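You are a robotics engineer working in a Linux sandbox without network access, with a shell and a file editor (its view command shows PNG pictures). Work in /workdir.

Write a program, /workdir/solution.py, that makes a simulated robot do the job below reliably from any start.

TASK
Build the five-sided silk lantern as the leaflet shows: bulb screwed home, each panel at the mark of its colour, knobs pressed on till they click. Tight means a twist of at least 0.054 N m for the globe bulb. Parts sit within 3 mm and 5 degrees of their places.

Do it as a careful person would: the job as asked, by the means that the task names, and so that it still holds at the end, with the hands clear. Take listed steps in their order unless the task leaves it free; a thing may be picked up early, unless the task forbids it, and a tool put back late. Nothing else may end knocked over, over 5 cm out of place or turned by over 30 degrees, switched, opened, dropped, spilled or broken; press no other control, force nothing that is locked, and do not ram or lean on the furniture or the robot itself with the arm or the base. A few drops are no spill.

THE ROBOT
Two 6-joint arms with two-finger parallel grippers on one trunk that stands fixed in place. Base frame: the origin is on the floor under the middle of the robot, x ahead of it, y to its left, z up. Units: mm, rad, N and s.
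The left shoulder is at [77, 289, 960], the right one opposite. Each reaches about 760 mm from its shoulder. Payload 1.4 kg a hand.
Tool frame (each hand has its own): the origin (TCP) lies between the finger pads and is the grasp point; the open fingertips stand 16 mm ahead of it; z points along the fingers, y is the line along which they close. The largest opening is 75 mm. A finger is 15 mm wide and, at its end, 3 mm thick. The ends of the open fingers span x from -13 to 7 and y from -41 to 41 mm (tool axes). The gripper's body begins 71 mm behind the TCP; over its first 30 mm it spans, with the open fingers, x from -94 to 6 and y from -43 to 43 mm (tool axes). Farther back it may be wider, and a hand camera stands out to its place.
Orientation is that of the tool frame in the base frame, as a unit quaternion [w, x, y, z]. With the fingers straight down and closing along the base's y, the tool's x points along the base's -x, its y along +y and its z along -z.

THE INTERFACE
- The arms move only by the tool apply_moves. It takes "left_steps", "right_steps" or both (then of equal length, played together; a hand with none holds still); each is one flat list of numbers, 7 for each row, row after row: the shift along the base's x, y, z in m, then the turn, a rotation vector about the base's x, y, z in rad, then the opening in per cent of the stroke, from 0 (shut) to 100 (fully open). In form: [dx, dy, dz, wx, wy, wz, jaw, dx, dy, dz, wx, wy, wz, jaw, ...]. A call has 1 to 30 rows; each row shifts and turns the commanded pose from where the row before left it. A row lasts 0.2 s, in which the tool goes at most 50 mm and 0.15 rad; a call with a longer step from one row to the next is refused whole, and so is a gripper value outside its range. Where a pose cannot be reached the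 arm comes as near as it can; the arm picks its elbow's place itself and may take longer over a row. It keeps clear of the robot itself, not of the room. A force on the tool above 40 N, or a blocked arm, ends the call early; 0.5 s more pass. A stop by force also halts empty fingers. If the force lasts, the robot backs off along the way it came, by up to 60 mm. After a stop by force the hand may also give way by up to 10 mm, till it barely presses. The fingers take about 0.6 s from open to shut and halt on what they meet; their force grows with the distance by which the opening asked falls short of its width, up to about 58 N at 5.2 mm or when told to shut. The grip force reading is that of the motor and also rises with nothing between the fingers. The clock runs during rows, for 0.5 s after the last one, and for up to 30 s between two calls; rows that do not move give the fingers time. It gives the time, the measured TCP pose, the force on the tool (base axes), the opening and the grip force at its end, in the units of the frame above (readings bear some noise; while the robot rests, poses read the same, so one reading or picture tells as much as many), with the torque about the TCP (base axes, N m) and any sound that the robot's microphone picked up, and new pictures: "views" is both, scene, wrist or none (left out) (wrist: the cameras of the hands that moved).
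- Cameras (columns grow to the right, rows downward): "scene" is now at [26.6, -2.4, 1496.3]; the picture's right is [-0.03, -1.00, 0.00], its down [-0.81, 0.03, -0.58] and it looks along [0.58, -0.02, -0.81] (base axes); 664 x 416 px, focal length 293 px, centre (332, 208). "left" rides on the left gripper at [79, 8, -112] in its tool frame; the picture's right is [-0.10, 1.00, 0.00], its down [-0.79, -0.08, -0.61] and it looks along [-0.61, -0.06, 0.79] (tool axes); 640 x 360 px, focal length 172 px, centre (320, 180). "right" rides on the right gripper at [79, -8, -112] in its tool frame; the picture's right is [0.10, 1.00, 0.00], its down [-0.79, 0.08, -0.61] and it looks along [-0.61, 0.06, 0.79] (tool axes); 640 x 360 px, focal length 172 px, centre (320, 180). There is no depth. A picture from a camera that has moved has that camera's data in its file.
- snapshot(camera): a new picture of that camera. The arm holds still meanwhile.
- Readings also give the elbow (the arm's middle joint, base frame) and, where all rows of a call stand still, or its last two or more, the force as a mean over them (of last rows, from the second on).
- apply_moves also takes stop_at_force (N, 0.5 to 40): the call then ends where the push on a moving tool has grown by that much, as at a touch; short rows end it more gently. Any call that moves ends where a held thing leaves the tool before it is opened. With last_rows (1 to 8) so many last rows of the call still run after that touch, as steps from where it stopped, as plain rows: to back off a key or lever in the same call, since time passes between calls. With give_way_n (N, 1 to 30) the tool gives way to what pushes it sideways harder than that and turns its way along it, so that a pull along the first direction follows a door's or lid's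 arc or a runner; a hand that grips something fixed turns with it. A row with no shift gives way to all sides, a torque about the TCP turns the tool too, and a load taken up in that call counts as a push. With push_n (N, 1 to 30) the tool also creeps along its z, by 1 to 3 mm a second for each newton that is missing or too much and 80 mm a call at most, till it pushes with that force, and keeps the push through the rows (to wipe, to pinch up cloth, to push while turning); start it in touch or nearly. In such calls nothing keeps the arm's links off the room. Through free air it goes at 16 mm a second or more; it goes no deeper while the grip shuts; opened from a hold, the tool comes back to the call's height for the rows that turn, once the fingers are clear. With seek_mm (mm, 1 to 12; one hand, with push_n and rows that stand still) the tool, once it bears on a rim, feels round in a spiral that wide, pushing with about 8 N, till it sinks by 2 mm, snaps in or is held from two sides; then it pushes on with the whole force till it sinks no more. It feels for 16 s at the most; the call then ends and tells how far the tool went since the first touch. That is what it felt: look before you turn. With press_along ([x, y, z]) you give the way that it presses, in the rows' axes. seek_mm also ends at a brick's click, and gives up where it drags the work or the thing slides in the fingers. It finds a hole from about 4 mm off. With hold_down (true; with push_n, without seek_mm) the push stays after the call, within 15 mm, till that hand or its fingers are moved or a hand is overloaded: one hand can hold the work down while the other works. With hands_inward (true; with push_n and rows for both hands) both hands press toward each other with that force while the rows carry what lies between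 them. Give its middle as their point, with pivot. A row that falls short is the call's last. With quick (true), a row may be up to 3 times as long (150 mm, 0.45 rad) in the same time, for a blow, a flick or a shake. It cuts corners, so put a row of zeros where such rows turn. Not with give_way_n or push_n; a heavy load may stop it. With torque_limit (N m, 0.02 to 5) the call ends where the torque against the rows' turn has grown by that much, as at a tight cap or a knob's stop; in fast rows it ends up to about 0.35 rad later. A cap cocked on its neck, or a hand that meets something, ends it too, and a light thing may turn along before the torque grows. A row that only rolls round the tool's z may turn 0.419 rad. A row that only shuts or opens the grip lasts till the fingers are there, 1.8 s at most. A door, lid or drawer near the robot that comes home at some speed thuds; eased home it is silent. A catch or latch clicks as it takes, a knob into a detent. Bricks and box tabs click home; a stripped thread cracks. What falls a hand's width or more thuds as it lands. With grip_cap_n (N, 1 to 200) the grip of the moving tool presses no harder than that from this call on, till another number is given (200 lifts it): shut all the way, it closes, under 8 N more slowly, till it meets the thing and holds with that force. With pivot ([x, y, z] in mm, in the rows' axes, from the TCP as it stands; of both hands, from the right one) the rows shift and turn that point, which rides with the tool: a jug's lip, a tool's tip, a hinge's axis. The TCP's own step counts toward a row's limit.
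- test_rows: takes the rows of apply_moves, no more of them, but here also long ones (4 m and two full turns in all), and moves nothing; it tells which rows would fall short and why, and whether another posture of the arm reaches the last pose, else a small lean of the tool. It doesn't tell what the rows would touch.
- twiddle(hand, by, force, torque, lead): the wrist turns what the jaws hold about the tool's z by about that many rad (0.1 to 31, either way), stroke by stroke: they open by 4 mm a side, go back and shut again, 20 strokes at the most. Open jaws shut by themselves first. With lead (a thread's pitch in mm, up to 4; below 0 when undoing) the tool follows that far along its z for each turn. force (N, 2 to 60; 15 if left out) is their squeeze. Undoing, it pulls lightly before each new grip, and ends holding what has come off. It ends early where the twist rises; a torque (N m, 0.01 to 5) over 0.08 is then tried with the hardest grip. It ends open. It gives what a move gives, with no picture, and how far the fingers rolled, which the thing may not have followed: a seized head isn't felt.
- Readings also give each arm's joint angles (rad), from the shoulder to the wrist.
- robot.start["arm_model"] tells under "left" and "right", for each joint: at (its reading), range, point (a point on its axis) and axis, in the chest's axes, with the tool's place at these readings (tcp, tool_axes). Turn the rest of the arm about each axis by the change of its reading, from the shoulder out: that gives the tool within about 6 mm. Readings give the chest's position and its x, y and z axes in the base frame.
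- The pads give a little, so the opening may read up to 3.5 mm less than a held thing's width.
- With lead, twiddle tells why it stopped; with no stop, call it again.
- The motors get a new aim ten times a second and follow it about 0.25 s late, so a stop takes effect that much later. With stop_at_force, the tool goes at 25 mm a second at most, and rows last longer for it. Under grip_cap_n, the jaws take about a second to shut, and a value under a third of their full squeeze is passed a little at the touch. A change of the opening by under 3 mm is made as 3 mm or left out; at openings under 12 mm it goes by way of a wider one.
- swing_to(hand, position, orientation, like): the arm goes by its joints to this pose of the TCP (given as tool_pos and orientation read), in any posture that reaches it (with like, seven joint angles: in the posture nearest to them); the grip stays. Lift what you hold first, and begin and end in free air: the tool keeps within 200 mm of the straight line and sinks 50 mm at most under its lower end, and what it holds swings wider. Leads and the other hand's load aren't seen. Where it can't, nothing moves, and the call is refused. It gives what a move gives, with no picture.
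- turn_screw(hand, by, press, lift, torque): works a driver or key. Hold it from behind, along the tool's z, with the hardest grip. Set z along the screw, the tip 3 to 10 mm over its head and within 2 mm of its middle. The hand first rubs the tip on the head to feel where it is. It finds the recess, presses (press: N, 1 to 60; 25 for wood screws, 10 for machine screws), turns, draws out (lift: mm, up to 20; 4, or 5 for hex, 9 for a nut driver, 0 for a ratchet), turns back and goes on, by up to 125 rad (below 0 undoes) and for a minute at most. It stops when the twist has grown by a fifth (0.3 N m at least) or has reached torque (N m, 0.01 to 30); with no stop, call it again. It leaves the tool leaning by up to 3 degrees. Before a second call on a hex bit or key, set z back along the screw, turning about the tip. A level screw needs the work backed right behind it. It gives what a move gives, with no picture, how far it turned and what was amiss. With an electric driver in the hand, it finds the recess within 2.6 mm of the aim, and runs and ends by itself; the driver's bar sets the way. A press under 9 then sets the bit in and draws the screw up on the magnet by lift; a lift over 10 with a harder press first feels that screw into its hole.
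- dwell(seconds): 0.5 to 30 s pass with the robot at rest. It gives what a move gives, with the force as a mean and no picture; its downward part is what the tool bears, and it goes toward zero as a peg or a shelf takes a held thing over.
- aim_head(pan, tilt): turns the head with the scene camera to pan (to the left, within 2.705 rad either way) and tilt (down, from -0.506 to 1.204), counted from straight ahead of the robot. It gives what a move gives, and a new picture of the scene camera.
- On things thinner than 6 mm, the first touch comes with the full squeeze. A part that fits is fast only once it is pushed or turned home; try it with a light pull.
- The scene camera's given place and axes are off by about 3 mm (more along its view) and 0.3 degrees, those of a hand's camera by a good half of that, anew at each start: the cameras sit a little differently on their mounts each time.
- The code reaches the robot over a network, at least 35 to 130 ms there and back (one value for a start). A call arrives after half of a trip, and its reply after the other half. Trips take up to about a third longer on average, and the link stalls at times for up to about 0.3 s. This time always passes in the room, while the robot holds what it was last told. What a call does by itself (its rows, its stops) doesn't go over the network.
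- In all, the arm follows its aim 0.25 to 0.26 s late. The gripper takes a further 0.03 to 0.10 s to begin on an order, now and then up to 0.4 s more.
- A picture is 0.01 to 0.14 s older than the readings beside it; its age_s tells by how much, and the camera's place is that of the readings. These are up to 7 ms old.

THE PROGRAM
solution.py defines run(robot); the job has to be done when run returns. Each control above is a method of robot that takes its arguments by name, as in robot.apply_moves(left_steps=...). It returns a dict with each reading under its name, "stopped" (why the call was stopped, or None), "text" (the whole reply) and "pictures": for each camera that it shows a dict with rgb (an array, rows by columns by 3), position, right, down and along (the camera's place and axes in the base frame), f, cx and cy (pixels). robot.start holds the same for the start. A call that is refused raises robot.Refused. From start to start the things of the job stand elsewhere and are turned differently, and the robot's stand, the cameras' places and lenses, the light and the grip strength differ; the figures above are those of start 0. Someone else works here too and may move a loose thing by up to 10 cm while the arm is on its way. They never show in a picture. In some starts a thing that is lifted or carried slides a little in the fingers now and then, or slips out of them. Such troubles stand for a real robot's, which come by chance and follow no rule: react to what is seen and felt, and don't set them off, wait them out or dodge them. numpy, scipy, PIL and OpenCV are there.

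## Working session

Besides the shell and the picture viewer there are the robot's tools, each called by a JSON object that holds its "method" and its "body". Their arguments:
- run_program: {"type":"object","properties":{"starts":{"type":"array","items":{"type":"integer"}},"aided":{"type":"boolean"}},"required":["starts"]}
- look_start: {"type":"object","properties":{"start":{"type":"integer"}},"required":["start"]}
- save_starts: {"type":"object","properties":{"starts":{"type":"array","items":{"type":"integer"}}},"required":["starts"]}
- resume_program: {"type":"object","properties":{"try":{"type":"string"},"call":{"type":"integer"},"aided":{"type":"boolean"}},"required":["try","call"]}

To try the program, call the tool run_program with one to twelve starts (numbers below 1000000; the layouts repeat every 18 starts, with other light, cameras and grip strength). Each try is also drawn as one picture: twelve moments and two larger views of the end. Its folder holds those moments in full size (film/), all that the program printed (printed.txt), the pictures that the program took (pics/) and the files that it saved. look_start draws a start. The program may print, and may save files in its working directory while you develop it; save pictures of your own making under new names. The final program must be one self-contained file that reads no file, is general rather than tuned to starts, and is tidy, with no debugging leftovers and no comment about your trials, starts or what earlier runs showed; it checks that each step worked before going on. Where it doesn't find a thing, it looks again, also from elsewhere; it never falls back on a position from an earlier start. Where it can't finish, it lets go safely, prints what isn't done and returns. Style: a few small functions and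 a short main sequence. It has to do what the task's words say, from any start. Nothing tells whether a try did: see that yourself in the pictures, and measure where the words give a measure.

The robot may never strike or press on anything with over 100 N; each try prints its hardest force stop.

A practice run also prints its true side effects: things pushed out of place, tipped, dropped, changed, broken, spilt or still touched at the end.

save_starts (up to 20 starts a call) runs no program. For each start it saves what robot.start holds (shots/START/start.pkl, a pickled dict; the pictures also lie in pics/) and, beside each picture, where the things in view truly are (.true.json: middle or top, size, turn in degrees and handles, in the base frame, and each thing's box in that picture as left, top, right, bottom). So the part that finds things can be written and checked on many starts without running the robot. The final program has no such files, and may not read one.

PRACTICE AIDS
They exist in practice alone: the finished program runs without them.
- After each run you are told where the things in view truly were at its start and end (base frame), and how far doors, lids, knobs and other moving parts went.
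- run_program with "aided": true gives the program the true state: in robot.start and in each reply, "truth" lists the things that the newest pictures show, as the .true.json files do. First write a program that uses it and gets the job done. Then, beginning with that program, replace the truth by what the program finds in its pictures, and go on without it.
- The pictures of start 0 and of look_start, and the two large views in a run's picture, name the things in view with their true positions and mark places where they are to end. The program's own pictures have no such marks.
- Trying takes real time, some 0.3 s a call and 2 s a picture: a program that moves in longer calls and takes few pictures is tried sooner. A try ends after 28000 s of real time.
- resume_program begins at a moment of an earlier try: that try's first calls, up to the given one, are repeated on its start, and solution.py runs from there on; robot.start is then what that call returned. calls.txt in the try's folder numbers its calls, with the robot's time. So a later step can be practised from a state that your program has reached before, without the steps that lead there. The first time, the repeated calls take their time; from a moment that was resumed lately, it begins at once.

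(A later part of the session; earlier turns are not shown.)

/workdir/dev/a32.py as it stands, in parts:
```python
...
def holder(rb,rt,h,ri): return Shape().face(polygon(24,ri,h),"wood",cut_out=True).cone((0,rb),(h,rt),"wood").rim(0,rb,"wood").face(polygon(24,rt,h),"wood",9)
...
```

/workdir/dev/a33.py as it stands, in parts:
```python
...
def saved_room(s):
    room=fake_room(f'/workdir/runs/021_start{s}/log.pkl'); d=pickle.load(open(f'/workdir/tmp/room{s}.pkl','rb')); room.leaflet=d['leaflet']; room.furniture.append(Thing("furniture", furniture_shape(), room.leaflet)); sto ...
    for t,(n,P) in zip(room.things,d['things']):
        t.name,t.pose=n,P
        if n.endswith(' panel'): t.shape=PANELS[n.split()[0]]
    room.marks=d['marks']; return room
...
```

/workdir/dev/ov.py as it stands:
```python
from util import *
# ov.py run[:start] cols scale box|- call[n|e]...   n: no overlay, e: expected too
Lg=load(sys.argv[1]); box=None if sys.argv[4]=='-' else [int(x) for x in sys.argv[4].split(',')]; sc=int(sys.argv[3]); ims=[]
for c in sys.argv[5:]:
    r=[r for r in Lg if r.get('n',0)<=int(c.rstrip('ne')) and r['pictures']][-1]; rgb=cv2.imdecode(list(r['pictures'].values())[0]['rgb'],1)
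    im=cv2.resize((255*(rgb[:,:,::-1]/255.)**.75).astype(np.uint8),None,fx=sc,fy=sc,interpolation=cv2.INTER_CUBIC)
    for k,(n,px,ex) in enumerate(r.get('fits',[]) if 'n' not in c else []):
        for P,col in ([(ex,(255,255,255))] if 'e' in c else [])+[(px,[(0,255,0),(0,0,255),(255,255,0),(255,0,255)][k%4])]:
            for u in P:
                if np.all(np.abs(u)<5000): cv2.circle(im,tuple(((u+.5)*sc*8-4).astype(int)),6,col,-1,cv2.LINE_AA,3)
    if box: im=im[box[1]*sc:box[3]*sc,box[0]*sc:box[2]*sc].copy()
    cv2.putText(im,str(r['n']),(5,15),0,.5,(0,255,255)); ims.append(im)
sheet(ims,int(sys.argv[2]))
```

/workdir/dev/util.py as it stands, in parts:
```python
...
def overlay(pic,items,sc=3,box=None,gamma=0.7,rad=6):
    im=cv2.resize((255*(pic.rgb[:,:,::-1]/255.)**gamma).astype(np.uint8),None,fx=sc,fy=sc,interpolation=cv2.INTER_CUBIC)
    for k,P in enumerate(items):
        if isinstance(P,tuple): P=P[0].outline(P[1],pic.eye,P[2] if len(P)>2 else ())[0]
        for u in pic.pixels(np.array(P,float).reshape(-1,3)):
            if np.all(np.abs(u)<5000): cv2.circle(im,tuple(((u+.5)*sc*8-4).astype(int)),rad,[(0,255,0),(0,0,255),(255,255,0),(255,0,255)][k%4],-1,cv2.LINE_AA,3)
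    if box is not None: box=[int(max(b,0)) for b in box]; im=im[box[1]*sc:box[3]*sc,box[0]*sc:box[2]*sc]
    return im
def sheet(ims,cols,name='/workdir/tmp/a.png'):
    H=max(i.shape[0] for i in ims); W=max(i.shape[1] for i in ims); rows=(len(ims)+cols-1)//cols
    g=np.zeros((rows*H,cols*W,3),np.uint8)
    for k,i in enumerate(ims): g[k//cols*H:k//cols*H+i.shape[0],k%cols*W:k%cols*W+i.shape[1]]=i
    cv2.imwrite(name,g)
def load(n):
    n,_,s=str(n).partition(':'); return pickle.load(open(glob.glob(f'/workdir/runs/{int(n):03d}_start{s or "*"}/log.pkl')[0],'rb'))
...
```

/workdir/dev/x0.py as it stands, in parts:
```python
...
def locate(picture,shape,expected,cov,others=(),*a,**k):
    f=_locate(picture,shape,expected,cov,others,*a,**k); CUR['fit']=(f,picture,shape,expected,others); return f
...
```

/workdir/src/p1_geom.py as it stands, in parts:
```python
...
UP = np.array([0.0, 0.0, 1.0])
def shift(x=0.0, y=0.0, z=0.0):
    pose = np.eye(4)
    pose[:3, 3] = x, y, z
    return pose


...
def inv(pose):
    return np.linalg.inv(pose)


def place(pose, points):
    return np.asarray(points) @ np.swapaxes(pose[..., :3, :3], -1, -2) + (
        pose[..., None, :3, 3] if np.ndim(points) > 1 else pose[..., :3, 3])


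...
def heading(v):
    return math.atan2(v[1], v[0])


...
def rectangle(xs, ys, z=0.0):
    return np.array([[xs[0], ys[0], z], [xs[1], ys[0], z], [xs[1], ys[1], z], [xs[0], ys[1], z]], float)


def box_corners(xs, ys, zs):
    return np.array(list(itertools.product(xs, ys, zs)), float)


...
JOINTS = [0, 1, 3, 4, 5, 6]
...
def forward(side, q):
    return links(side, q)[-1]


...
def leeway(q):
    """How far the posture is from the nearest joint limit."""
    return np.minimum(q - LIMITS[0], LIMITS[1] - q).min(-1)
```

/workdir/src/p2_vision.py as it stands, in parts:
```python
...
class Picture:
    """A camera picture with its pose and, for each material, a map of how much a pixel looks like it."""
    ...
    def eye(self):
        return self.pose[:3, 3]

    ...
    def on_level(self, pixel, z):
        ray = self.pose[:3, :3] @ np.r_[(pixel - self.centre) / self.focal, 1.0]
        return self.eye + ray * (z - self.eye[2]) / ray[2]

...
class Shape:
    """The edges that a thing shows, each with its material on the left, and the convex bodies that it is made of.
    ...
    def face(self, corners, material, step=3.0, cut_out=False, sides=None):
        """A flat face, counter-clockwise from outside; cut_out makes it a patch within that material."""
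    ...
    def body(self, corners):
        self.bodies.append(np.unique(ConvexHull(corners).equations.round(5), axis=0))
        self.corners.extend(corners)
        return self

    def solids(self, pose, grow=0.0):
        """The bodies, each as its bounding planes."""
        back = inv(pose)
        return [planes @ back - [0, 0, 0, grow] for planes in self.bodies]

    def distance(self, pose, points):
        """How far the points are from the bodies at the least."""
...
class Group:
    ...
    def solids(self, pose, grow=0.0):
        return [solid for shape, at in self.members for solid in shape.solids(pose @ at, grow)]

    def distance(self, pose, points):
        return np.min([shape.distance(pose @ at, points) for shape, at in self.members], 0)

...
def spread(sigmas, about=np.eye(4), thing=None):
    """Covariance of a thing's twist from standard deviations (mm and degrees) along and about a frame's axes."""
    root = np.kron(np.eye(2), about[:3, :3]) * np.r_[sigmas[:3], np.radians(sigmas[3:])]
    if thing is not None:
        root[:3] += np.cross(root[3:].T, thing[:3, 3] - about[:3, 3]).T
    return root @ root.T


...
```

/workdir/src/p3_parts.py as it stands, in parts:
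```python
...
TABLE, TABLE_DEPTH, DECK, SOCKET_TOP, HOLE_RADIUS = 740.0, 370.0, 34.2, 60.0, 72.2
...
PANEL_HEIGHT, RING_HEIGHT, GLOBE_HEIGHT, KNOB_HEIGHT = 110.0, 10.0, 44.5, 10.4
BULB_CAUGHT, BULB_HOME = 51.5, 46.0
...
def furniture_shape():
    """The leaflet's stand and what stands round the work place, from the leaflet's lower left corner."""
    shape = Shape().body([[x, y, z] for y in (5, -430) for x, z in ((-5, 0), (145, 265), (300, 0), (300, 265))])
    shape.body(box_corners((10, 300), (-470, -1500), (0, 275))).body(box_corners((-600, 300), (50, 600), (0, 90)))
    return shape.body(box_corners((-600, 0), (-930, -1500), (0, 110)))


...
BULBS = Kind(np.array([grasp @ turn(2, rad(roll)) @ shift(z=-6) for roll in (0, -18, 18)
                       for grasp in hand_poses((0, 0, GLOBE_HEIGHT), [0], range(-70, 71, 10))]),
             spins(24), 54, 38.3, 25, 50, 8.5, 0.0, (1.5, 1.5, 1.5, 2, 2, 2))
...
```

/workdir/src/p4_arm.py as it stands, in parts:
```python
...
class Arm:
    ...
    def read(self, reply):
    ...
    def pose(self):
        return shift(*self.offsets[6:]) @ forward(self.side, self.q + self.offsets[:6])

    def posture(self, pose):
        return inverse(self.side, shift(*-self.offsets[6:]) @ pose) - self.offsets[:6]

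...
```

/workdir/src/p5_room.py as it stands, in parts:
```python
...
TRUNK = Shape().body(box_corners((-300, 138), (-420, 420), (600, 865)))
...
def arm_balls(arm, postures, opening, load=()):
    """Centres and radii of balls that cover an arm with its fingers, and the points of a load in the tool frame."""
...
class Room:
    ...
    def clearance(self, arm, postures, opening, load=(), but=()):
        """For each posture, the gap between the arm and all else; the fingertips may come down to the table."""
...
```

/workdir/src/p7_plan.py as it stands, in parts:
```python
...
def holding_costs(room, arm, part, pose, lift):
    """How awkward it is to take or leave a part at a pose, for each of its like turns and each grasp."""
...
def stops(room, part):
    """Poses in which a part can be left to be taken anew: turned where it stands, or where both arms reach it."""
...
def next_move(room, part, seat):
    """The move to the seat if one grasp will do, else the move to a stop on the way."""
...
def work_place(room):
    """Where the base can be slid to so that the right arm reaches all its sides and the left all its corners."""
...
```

{"method": "run_program", "body": {"starts": [1], "aided": true}}

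```text
start 1: the program ran to its end; ended at 83 s after 30 calls; force stops 1, the hardest at 45 N; side effects: none; picture: runs/023_start1/film.png
truly, at the start (base frame, mm): lantern base middle [378.0, -112.0, 770.0], turned 84.0 degrees; grooved post middle [456.0, -280.0, 816.0], turned 172.0 degrees; blue silk panel middle [306.0, -347.0, 801.0], turned 12.0 degrees; grooved post middle [449.0, -324.0, 816.0], turned 172.0 degrees; red silk panel middle [322.0, -422.0, 801.0], turned 12.0 degrees; grooved post middle [442.0, -369.0, 816.0], turned 172.0 degrees; yellow silk panel middle [299.0, -316.0, 801.0], turned 12.0 degrees; grooved post middle [436.0, -413.0, 816.0], turned 172.0 degrees; green silk panel middle [314.0, -387.0, 801.0], turned 12.0 degrees; grooved post middle [429.0, -458.0, 816.0], turned 172.0 degrees; purple silk panel middle [329.0, -453.0, 801.0], turned 12.0 degrees; five-sided crown ring middle [386.0, 137.0, 745.0], turned -102.0 degrees; globe bulb middle [391.0, 316.0, 756.0], turned 115.0 degrees; brass ball knob middle [189.0, -122.0, 750.0], turned -76.0 degrees; brass ball knob middle [241.0, 152.0, 750.0], turned -52.0 degrees; brass ball knob middle [236.0, 61.0, 750.0], turned -118.0 degrees
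truly, at the end (base frame, mm): lantern base middle [363.0, -109.0, 770.0], turned 73.0 degrees; grooved post middle [456.0, -280.0, 816.0], turned 172.0 degrees; blue silk panel middle [306.0, -347.0, 801.0], turned 12.0 degrees; grooved post middle [449.0, -324.0, 816.0], turned 172.0 degrees; red silk panel middle [322.0, -422.0, 801.0], turned 12.0 degrees; grooved post middle [442.0, -369.0, 816.0], turned 172.0 degrees; yellow silk panel middle [299.0, -316.0, 801.0], turned 12.0 degrees; grooved post middle [436.0, -413.0, 816.0], turned 172.0 degrees; green silk panel middle [314.0, -387.0, 801.0], turned 12.0 degrees; grooved post middle [429.0, -458.0, 816.0], turned 172.0 degrees; purple silk panel middle [329.0, -453.0, 801.0], turned 12.0 degrees; five-sided crown ring middle [386.0, 137.0, 745.0], turned -102.0 degrees; globe bulb middle [391.0, 316.0, 756.0], turned 115.0 degrees; brass ball knob middle [189.0, -122.0, 750.0], turned -76.0 degrees; brass ball knob middle [241.0, 152.0, 750.0], turned -52.0 degrees; brass ball knob middle [236.0, 61.0, 750.0], turned -118.0 degrees
5 CHECKPOINT survey
7     l see base 321/0.96 [11.1 -12.3 10.8 -1.7 -4.7 -0.7] 
10     r see base 311/0.91 [-6.3 -8.1 -2.5 -1.8 2.7 -3.7] 
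10 TAKE base right cost 0.0 lean 0 0 [386.6 -119.6 740.7]
12     r see base 272/0.92 [-0.7 0.9 0.6 -0.2 -0.0 0.1] 
14     r see base 264/0.92 [-0.2 0.7 0.1 0.0 -0.0 0.1] 
18   gripped 32.3 [-0.1 0.0 -2.1 0.0 -0.1 -0.0] F [0.4 0.1 2.2]
25     r see base 268/0.91 [-2.0 -0.2 0.6 0.1 0.1 -5.6] 
26 CHECKPOINT base
26 TAKE bulb left cost 0.6 lean 30 40 [431.8 332.5 745.6]
29     l see bulb 39/0.76 [-0.8 -11.8 -2.3 -0.3 0.4 -10.1] 
  [30 apply_moves] stopped in row 11 (left hand): the force on the tool passed its limit at 45 N (the readings are from after the stop); the commanded pose is now the measured one stops so far: 1, the hardest at 45 N stopped in row 11 (left hand): the force on the tool passed its limit at 45 N (the readings are from after the stop); the commanded pose is now the measured one
t call last):
  File "solution.py", line 1287, in run
    try: f(Rec(robot))
         ~^^^^^^^^^^^^
  File "solution.py", line 1351, in run
    set_bulb(room); report(room,'bulb'); checkpoint(room,'bulb')
    ~~~~~~~~^^^^^^
  File "solution.py", line 1184, in set_bulb
    arm = bring(room, room.bulb, room.base, shift(z=BULB_CAUGHT))
  File "solution.py", line 1133, in bring
    take(room, part, move)
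    ~~~~^^^^^^^^^^^^^^^^^^
  File "solution.py", line 1309, in g
    r=f(*a,**k)
  File "solution.py", line 1059, in take
    close_in(room, arm, part, move.grasp)
    ~~~~~~~~^^^^^^^^^^^^^^^^^^^^^^^^^^^^^
  File "solution.py", line 1052, in close_in
    arm.glide(goal, 12 if distance else 6)
    ~~~~~~~~~^^^^^^^^^^^^^^^^^^^^^^^^^^^^^
  File "solution.py", line 1309, in g
    r=f(*a,**k)
  File "solution.py", line 651, in glide
    self.follow([self.posture(nudged(start, twist * (k + 1) / count)) for k in range(count)], **options)
    ~~~~~~~~~~~^^^^^^^^^^^^^^^^^^^^^^^^^^^^^^^^^^^^^^^^^^^^^^^^^^^^^^^^^^^^^^^^^^^^^^^^^^^^^^^^^^^^^^^^^
  File "solution.py", line 644, in follow
    self.play(aims, **options)
    ~~~~~~~~~^^^^^^^^^^^^^^^^^
  File "solution.py", line 616, in play
    raise Setback("the %s arm was stopped: %s" % (self.name, self.reply["stopped"] or "out of reach"))
<run_path>.Setback: the left arm was stopped: stopped in row 11 (left hand): the force on the tool passed its limit at 45 N (the readings are from after the stop); the commanded pose is now the measured one
```

```bash
cd /workdir/dev; python ov.py 23 2 2 - 29e 7; python - <<'E'
from util import *
L=load(23)
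for r in L:
    if r['n']>=26 and 'left_tool_pos' in r: print(r['n'],r['call'],r['left_tool_pos'],r['left_joint angles'],r['left_wrist_force'],r['left_wrist_torque'])
E
cp ../runs/023_start1/film/$(ls ../runs/023_start1/film | tail -1) ../tmp/b.png; ls ../runs/023_start1/film
```

```text
26 dwell [222.6, 486.6, 991.3] [-0.696, -0.047, 0.0, 1.827, 1.288, 1.628, -0.723] [0.3, 2.0, 0.8] [0.02, -0.01, 0.04]
27 apply_moves [222.5, 486.5, 991.3] [-0.696, -0.047, 0.0, 1.827, 1.288, 1.628, -0.723] [2.3, 0.4, 0.0] [0.04, 0.0, 0.01]
28 apply_moves [368.9, 350.2, 865.4] [0.185, 0.119, 0.0, 2.351, 0.258, 2.347, 0.339] [-7.9, 1.8, 27.8] [0.8, 0.31, 0.12]
30 apply_moves [362.4, 355.0, 868.4] [0.201, 0.101, 0.0, 2.391, 0.216, 2.381, 0.202] [-1.1, -3.6, 4.7] [0.16, 0.09, 0.06]
00_0s.png
01_7s.png
02_8s.png
03_43s.png
04_51s.png
05_57s.png
06_57s.png
07_63s.png
08_70s.png
09_77s.png
10_83s.png
11_83s.png
```

View /workdir/runs/023_start1/film.png

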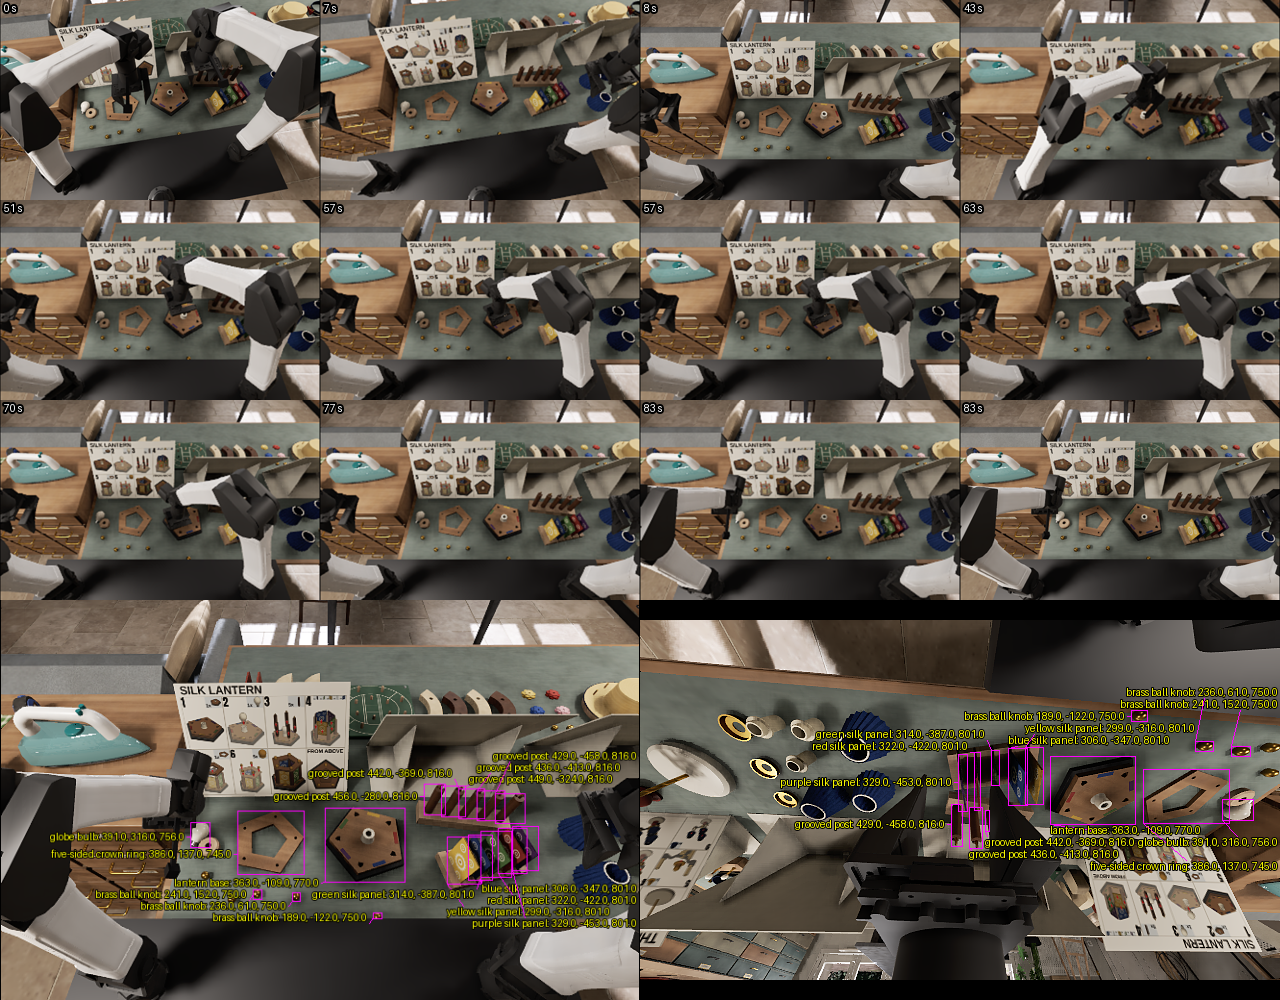

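```bash
cd /workdir/dev; cat > a42.py <<'E'
from a33 import *
ims=[]
for s in (1,2,4,12,0,17):
    room=saved_room(s); p=Picture(room.robot.r['pictures']['scene'])
    it=[place(room.leaflet,box_corners(range(-400,200,12),[50],[90])),place(room.leaflet,box_corners(range(-400,200,12),[50],[0])),place(room.leaflet,box_corners(range(-400,200,12),[50],[140]))]
    ims.append(overlay(p,it,2,(0,60,300,330)))
sheet(ims,3)
room=saved_room(1); L=load(23); r=[r for r in L if r['n']==28][0]; q=np.array(r['left_joint angles'])[JOINTS]
c,rr=arm_balls(room.left,q,54); print(np.c_[place(inv(room.leaflet),c),rr][:14]); print(forward(1,q))
E
python a42.py
```

```text
[[-285.9   -76.46  425.43   40.  ]
 [-246.28  -84.43  374.53   40.  ]
 [-209.7   -91.79  327.54   42.  ]
 [-149.16 -103.99  273.81   34.  ]
 [-198.53  -93.96  251.73   34.  ]
 [-167.43  -77.88  239.33   38.  ]
 [-225.32  -75.91  184.06   26.  ]
 [-263.77  -78.52  153.73   28.  ]
 [-113.41  -70.02  215.8    24.  ]
 [-137.21  -26.78  242.25   24.  ]
 [-137.47  -72.39  198.03   24.  ]
 [-161.27  -29.14  224.49   24.  ]
 [-161.53  -74.75  180.26   24.  ]
 [-185.32  -31.51  206.72   24.  ]]
[[ -0.8   -0.44   0.41 368.8 ]
 [ -0.09   0.77   0.64 350.12]
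 [ -0.59   0.47  -0.65 865.19]
 [  0.     0.     0.     1.  ]]
```

View /workdir/tmp/a.png

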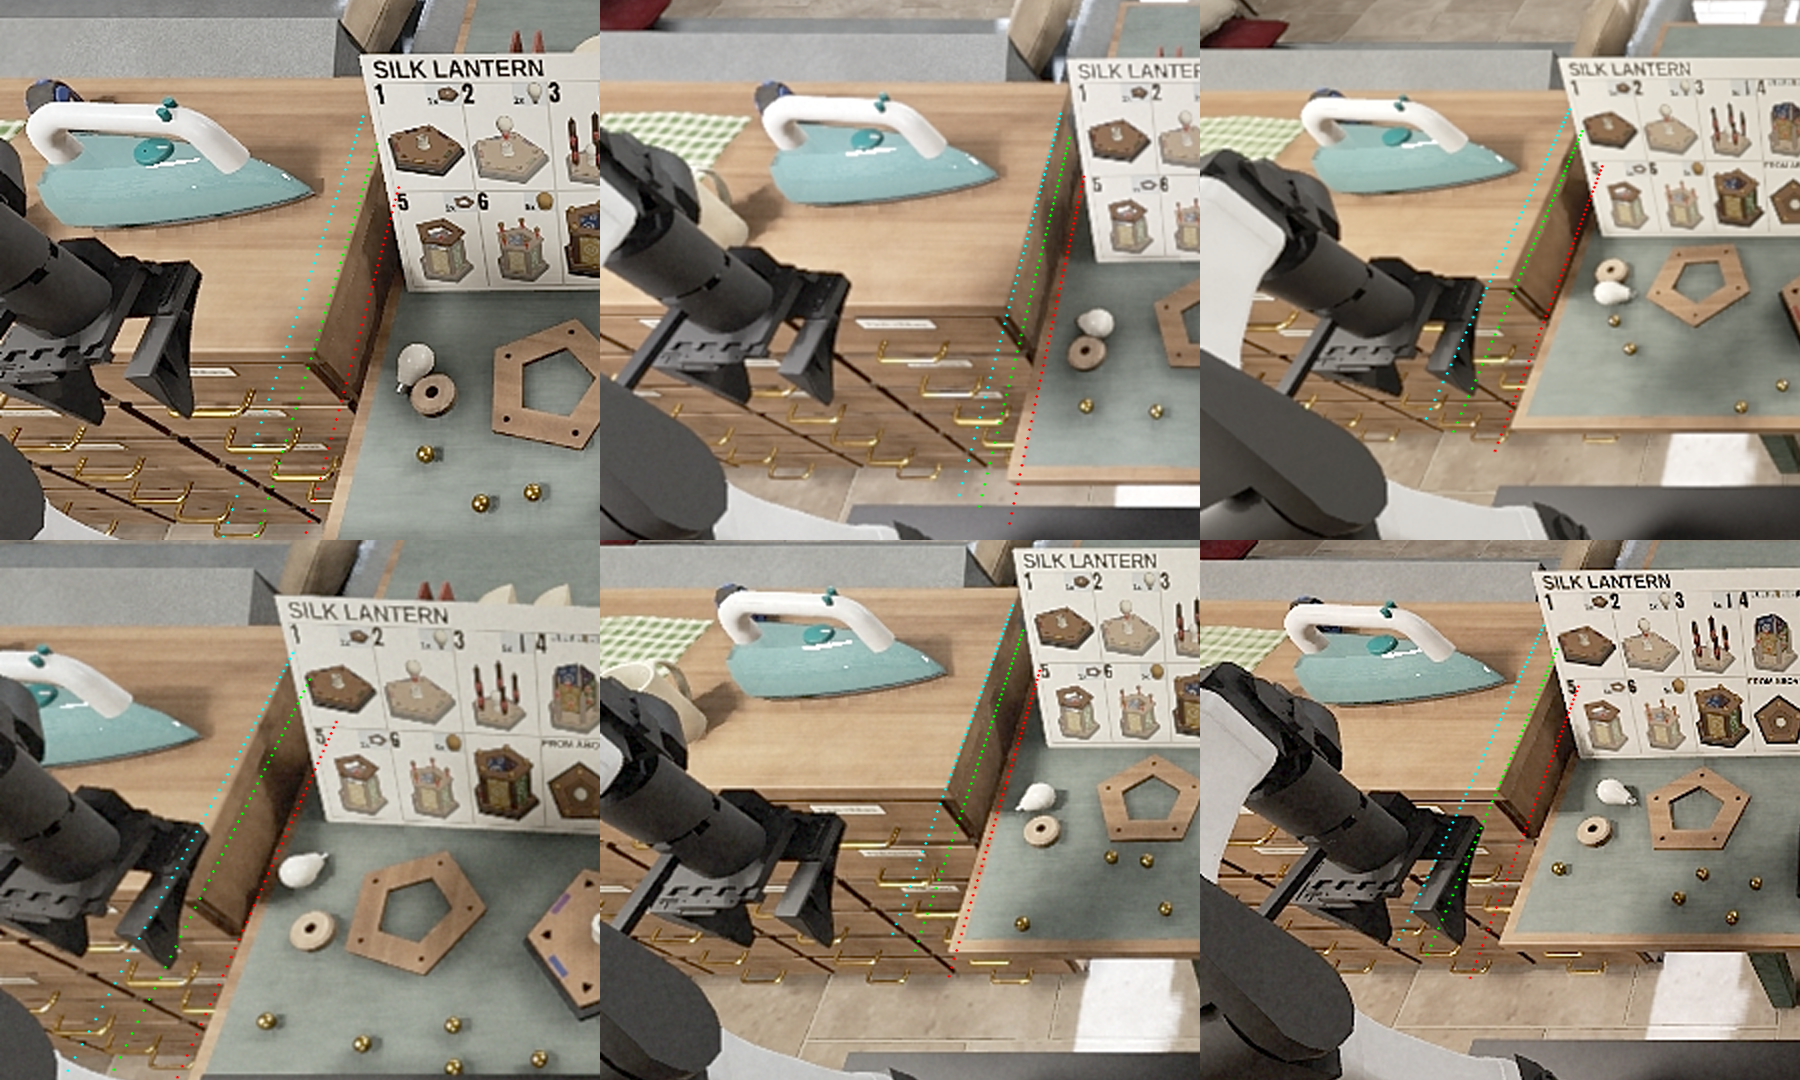

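```bash
cd /workdir/dev; cat > a43.py <<'E'
from a33 import *
D={1:((308,352),(352,412)),2:((397,308),(432,362)),4:((310,282),(340,318)),12:((187,357),(245,400)),0:((342,252),(378,300)),17:((297,250),(332,300))}
for s,(t,b) in D.items():
    room=saved_room(s); p=Picture(room.robot.r['pictures']['scene']); px=lambda u: np.array(u)/2+[0,60]-0.25; I=inv(room.leaflet)
    bulb=place(I@room.bulb.pose,GLOBE_HEIGHT*UP)
    print(s,'bottom',place(I,p.on_level(px(b),740)),'top@110',place(I,p.on_level(px(t),850)),'top@120',place(I,p.on_level(px(t),860)),'yaw %.1f'%math.degrees(heading(room.leaflet[:3,0])))
print([tuple(place(inv(r.leaflet)@r.bulb.pose,GLOBE_HEIGHT*UP)[:2].round().astype(int).tolist()) for r in map(saved_room,range(18))])
E
python a43.py
```

```text
1 bottom [-175.25   32.91    0.01] top@110 [-151.     43.15  110.01] top@120 [-156.37   37.16  120.01] yaw 0.9
2 bottom [-179.29   66.74    0.04] top@110 [-155.16   80.19  110.04] top@120 [-161.37   74.85  120.04] yaw 0.7
4 bottom [-176.75   57.79    0.01] top@110 [-177.88   44.41  110.  ] top@120 [-184.74   36.15  120.  ] yaw 0.6
12 bottom [-185.11   41.35   -0.02] top@110 [-180.83   47.92  109.98] top@120 [-185.51   39.28  119.98] yaw -3.2
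0 bottom [-187.05   66.67   -0.04] top@110 [-178.72   73.15  109.96] top@120 [-186.28   66.32  119.96] yaw 0.2
17 bottom [-172.73   32.03    0.  ] top@110 [-155.09   32.98  110.  ] top@120 [-162.98   24.76  120.  ] yaw 1.4
[(-118, -21), (-116, -40), (-127, -26), (-239, -50), (-139, -55), (-125, -53), (-225, -34), (-85, -58), (-254, -25), (-114, -17), (-197, -80), (-85, -17), (-94, -3), (-214, -41), (-261, 1), (-101, -62), (-88, -97), (-91, -84)]
```

```bash
cd /workdir; python - <<'E'
p='src/p3_parts.py'; s=open(p).read()
s=s.replace("body(box_corners((-600, 300), (50, 600), (0, 90)))","body(box_corners((-215, 300), (32, 600), (0, 122)))")
s=s.replace("    return shape.body(box_corners((-600, 0), (-930, -1500), (0, 110)))","    return shape.body(box_corners((-60, 300), (80, 600), (0, 270))).body(box_corners((-600, 0), (-930, -1500), (0, 110)))")
open(p,'w').write(s)
E
cd dev; cat > a44.py <<'E'
from a33 import *
for s in range(18):
    room=saved_room(s); B=room.base; B.pose=work_place(room)
    try:
        m,d=next_move(room,room.bulb,B.pose@shift(z=BULB_CAUGHT)); T=m.start@m.grasp; a=m.arm
        print(s,a.name,'%.1f'%m.cost,d,'pick z',T[:3,2],'put z',(m.end@m.grasp)[:3,2],'clear %.0f'%room.clearance(a,a.posture(T)[None],54,but=[room.bulb])[0],'dir %d'%math.degrees(heading(room.bulb.pose[:3,2])))
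    except Setback as e: print(s,e)
E
python a44.py
```

```text
0 left 0.8 True pick z [ 0.25  0.48 -0.84] put z [ 0.68 -0.34 -0.64] clear 8 dir -73
1 left 0.8 True pick z [-0.09  0.54 -0.84] put z [ 0.11 -0.76 -0.64] clear 8 dir -35
2 left 0.9 True pick z [ 0.18  0.76 -0.63] put z [-0.19 -0.29 -0.94] clear 8 dir -109
3 left 0.7 True pick z [ 0.3  -0.41 -0.86] put z [-0.08 -0.64 -0.77] clear 12 dir 126
4 no grasp takes the bulb to its place
5 no grasp takes the bulb to its place
6 left 0.6 True pick z [-0.32  0.15 -0.94] put z [ 0.18 -0.74 -0.64] clear 12 dir -24
7 left 0.6 True pick z [ 0.06  0.5  -0.86] put z [-0.33 -0.55 -0.77] clear 17 dir -96
8 left 0.8 True pick z [ 0.17  0.24 -0.96] put z [-0.31 -0.81 -0.5 ] clear 14 dir -174
9 left 0.8 True pick z [ 0.34  0.42 -0.84] put z [ 0.19 -0.74 -0.64] clear 7 dir -83
10 left 0.6 True pick z [ 0.46 -0.22 -0.86] put z [ 0.63  0.12 -0.77] clear 11 dir 153
11 left 0.6 True pick z [ 0.2   0.47 -0.86] put z [ 0.56 -0.32 -0.77] clear 9 dir -112
12 left 1.2 True pick z [ 0.4   0.28 -0.87] put z [-0.4  -0.77 -0.5 ] clear 4 dir 151
13 left 1.0 True pick z [-0.54  0.31 -0.78] put z [-0.01 -0.64 -0.77] clear 6 dir -60
14 left 0.9 True pick z [-0.08  0.28 -0.96] put z [ 0.21 -0.84 -0.5 ] clear 7 dir -24
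15 left 0.8 True pick z [-0.18 -0.04 -0.98] put z [-0.   -0.87 -0.5 ] clear 20 dir 12
16 left 0.6 True pick z [ 0.27  0.43 -0.86] put z [-0.24 -0.6  -0.77] clear 17 dir -121
17 left 1.3 True pick z [ 0.23 -0.09 -0.97] put z [ 0.93 -0.13 -0.34] clear 6 dir 71
```

```bash
cd /workdir/dev; cat > a45.py <<'E'
from a33 import *
for s in (4,5):
    room=saved_room(s); B=room.base; B.pose=work_place(room); b=room.bulb; a=room.left
    print(s,'globe',place(b.pose,GLOBE_HEIGHT*UP),'dir',b.pose[:3,2],'holder',room.holder.pose[:3,3],'leaflet',room.leaflet[:3,3],[k.pose[:2,3] for k in room.knobs])
    tools=(b.pose@BULBS.turns[:,None]@BULBS.grasps).reshape(-1,4,4); q=a.posture(tools); ok=(leeway(q)>0.06)&(tools[:,2,2]<-0.3); tools,q=tools[ok],q[ok]
    c,r=arm_balls(a,q,54); names=['table']+[t.name for t in room.things+room.furniture if t is not b]
    g=np.array([(c[...,2]-TABLE+np.where(r<4,12,0)-r).min(-1)]+[(t.shape.distance(t.pose,c)-r).min(-1) for t in room.things+room.furniture if t is not b])
    for i in np.argsort(-g.min(0))[:8]: print('  z',tools[i,:3,2],'x',tools[i,:3,0],'y',tools[i,:3,1],[(names[j],round(g[j,i],1)) for j in g[:,i].argsort()[:3]])
    print(holding_costs(room,a,b,b.pose,50).min(), len(stops(room,b)))
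E
python a45.py
```

```text
4 globe [499.   435.66 760.45] dir [-0.24  0.91  0.33] holder [546.33 444.83 740.12] leaflet [637.48 491.88 740.06] [array([322.48,  63.94]), array([448.64, 416.02]), array([334.78, 126.31]), array([397.3 , 378.16]), array([ 562.18, -395.49])]
  z [ 0.24  0.04 -0.97] x [0.13 0.99 0.08] y [ 0.96 -0.15  0.23] [('furniture', np.float64(-0.9)), ('holder', np.float64(1.7)), ('knob', np.float64(8.1))]
  z [ 0.67  0.07 -0.74] x [-0.24  0.96 -0.12] y [0.7  0.26 0.66] [('knob', np.float64(-2.4)), ('furniture', np.float64(-0.1)), ('table', np.float64(5.3))]
  z [ 0.   -0.01 -1.  ] x [ 0.05  1.   -0.01] y [ 1.   -0.05  0.  ] [('holder', np.float64(-4.6)), ('furniture', np.float64(-4.3)), ('knob', np.float64(9.1))]
  z [ 0.   -0.01 -1.  ] x [-0.54  0.84 -0.01] y [ 0.84  0.54 -0.  ] [('holder', np.float64(-4.7)), ('furniture', np.float64(-4.3)), ('knob', np.float64(11.8))]
  z [ 0.   -0.01 -1.  ] x [-0.26  0.97 -0.01] y [ 0.97  0.26 -0.  ] [('holder', np.float64(-4.7)), ('furniture', np.float64(-4.3)), ('knob', np.float64(9.5))]
  z [ 0.47  0.07 -0.88] x [ 0.09 -1.   -0.03] y [-0.88 -0.06 -0.47] [('furniture', np.float64(-5.8)), ('knob', np.float64(8.4)), ('holder', np.float64(9.6))]
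  z [ 0.67  0.07 -0.74] x [ 0.01 -1.   -0.09] y [-0.74  0.05 -0.67] [('furniture', np.float64(-5.9)), ('knob', np.float64(4.6)), ('table', np.float64(5.3))]
  z [ 0.83  0.05 -0.56] x [-0.04 -0.99 -0.15] y [-0.56  0.15 -0.82] [('furniture', np.float64(-7.2)), ('table', np.float64(-0.7)), ('knob', np.float64(7.5))]
inf 12
5 globe [461.01 307.37 760.38] dir [-0.05  0.94  0.33] holder [414.43 286.85 740.02] leaflet [586.84 359.95 740.  ] [array([340.67,  56.05]), array([270.22,  33.37]), array([312.19, 216.24]), array([277.62,  97.52]), array([344.39, 112.39])]
  z [-0.24 -0.03 -0.97] x [-0.43  0.9   0.08] y [ 0.87  0.44 -0.23] [('furniture', np.float64(-0.9)), ('holder', np.float64(1.7)), ('table', np.float64(15.6))]
  z [ 0.24 -0.01 -0.97] x [0.33 0.94 0.08] y [ 0.91 -0.34  0.23] [('furniture', np.float64(-0.9)), ('holder', np.float64(0.1)), ('table', np.float64(15.6))]
  z [ 0.47 -0.03 -0.88] x [0.38 0.91 0.18] y [ 0.79 -0.42  0.44] [('furniture', np.float64(-3.6)), ('holder', np.float64(-2.7)), ('table', np.float64(9.8))]
  z [ 0.   -0.01 -1.  ] x [-0.36  0.93 -0.01] y [ 0.93  0.36 -0.  ] [('furniture', np.float64(-4.3)), ('holder', np.float64(-3.8)), ('table', np.float64(22.3))]
  z [ 0.   -0.01 -1.  ] x [ 0.26  0.97 -0.01] y [ 0.97 -0.26  0.  ] [('furniture', np.float64(-4.3)), ('holder', np.float64(1.1)), ('table', np.float64(22.3))]
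  z [ 0.   -0.01 -1.  ] x [-0.05  1.   -0.01] y [ 1.    0.05 -0.  ] [('furniture', np.float64(-4.4)), ('holder', np.float64(-3.9)), ('table', np.float64(22.3))]
  z [ 0.24 -0.01 -0.97] x [0.03 1.   0.  ] y [ 0.97 -0.03  0.24] [('furniture', np.float64(-7.2)), ('holder', np.float64(-4.9)), ('table', np.float64(15.7))]
  z [-0.24 -0.03 -0.97] x [-0.14  0.99  0.  ] y [ 0.96  0.14 -0.24] [('furniture', np.float64(-7.2)), ('holder', np.float64(2.6)), ('table', np.float64(15.7))]
inf 12
```

```bash
cd /workdir/dev; cat > a46.py <<'E'
from a33 import *
TOP=Shape().face(rectangle((0,330),(-700,0)),"wood",6,cut_out=True,sides=(2,3)); ims=[]
D={1:(308,352),2:(397,308),4:(310,282),12:(187,357),0:(342,252),17:(297,250)}
for s in range(18):
    room=saved_room(s); p=Picture(room.robot.r['pictures']['scene']); E=room.leaflet@shift(-345,25)
    f=locate(p,TOP,E,spread((12,15,0.1,0.05,0.05,2)),TRUNK.solids(np.eye(4),15),0.8); I=inv(f.pose)
    print(s,f.count,'%.2f'%f.share,(inv(E)@f.pose)[:2,3],'yaw %.1f'%math.degrees(heading(f.pose[:3,0])),f.pose[:2,3],place(I,p.on_level(np.array(D[s])/2+[0,60],858)) if s in D else '','postrack',place(I,room.posts[2].pose[:3,3])[:2])
    ims.append(overlay(p,[(TOP,f.pose),place(f.pose,box_corners([362],range(-1000,-470,12),[268,0])),place(f.pose,box_corners(range(0,330,12),[-960],[0,110]))],1,(100,60,664,330),rad=4))
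sheet(ims,3)
E
python a46.py
```

```text
0 170 0.99 [-3.76 19.8 ] yaw 0.2 [338.34 412.31] [163.14  21.89 117.99] postrack [ 263.44 -721.67]
1 52 0.98 [ -0.16 -10.03] yaw -0.1 [169.55 358.2 ] [188.83  25.89 118.02] postrack [ 272.07 -733.95]
2 169 0.98 [15.65 25.55] yaw -0.3 [244.78 316.05] [168.03  27.36 118.01] postrack [ 273.73 -750.06]
3 57 0.33 [ 4.82 -0.33] yaw 0.0 [189.49 362.  ]  postrack [ 254.41 -791.42]
4 167 0.97 [-2.95 -0.49] yaw 0.0 [289.29 512.88] [163.56  13.75 117.98] postrack [ 274.31 -781.78]
5 169 0.98 [ -3.82 -21.1 ] yaw -0.1 [238.05 366.22]  postrack [ 263.1  -744.94]
6 54 0.31 [-0.19 24.22] yaw 0.2 [184.59 360.86]  postrack [ 252.25 -790.72]
7 166 0.97 [ 5.08 -6.85] yaw -0.2 [285.12 414.45]  postrack [ 250.97 -783.67]
8 55 0.32 [-0.31 18.8 ] yaw -0.2 [190.94 363.59]  postrack [ 249.88 -695.85]
9 170 0.99 [ 3.13 25.51] yaw 0.4 [287.78 465.87]  postrack [ 264.42 -795.12]
10 170 0.99 [ 2.79 -9.3 ] yaw -0.1 [237.95 466.47]  postrack [ 252.87 -715.56]
11 160 0.93 [13.82 20.72] yaw 0.1 [291.   358.39]  postrack [ 254.82 -725.69]
12 43 0.29 [ 2.52 -3.12] yaw -0.1 [192.28 520.79] [158.09   9.76 117.97] postrack [ 245.18 -673.41]
13 53 0.96 [-0.05 -1.75] yaw -0.0 [180.03 360.89]  postrack [ 243.23 -763.33]
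14 156 0.91 [-6.26 -9.59] yaw 0.2 [246.69 418.57]  postrack [ 247.2  -798.77]
15 53 0.33 [ 9.39 -2.94] yaw 0.5 [197.95 465.71]  postrack [ 252.12 -756.77]
16 169 0.98 [ 0.77 -3.51] yaw -0.0 [293.07 458.2 ]  postrack [ 260.85 -802.22]
17 164 0.95 [ 10.72 -13.52] yaw -0.2 [339.2  513.83] [171.5   18.54 117.99] postrack [ 223.36 -745.61]
```

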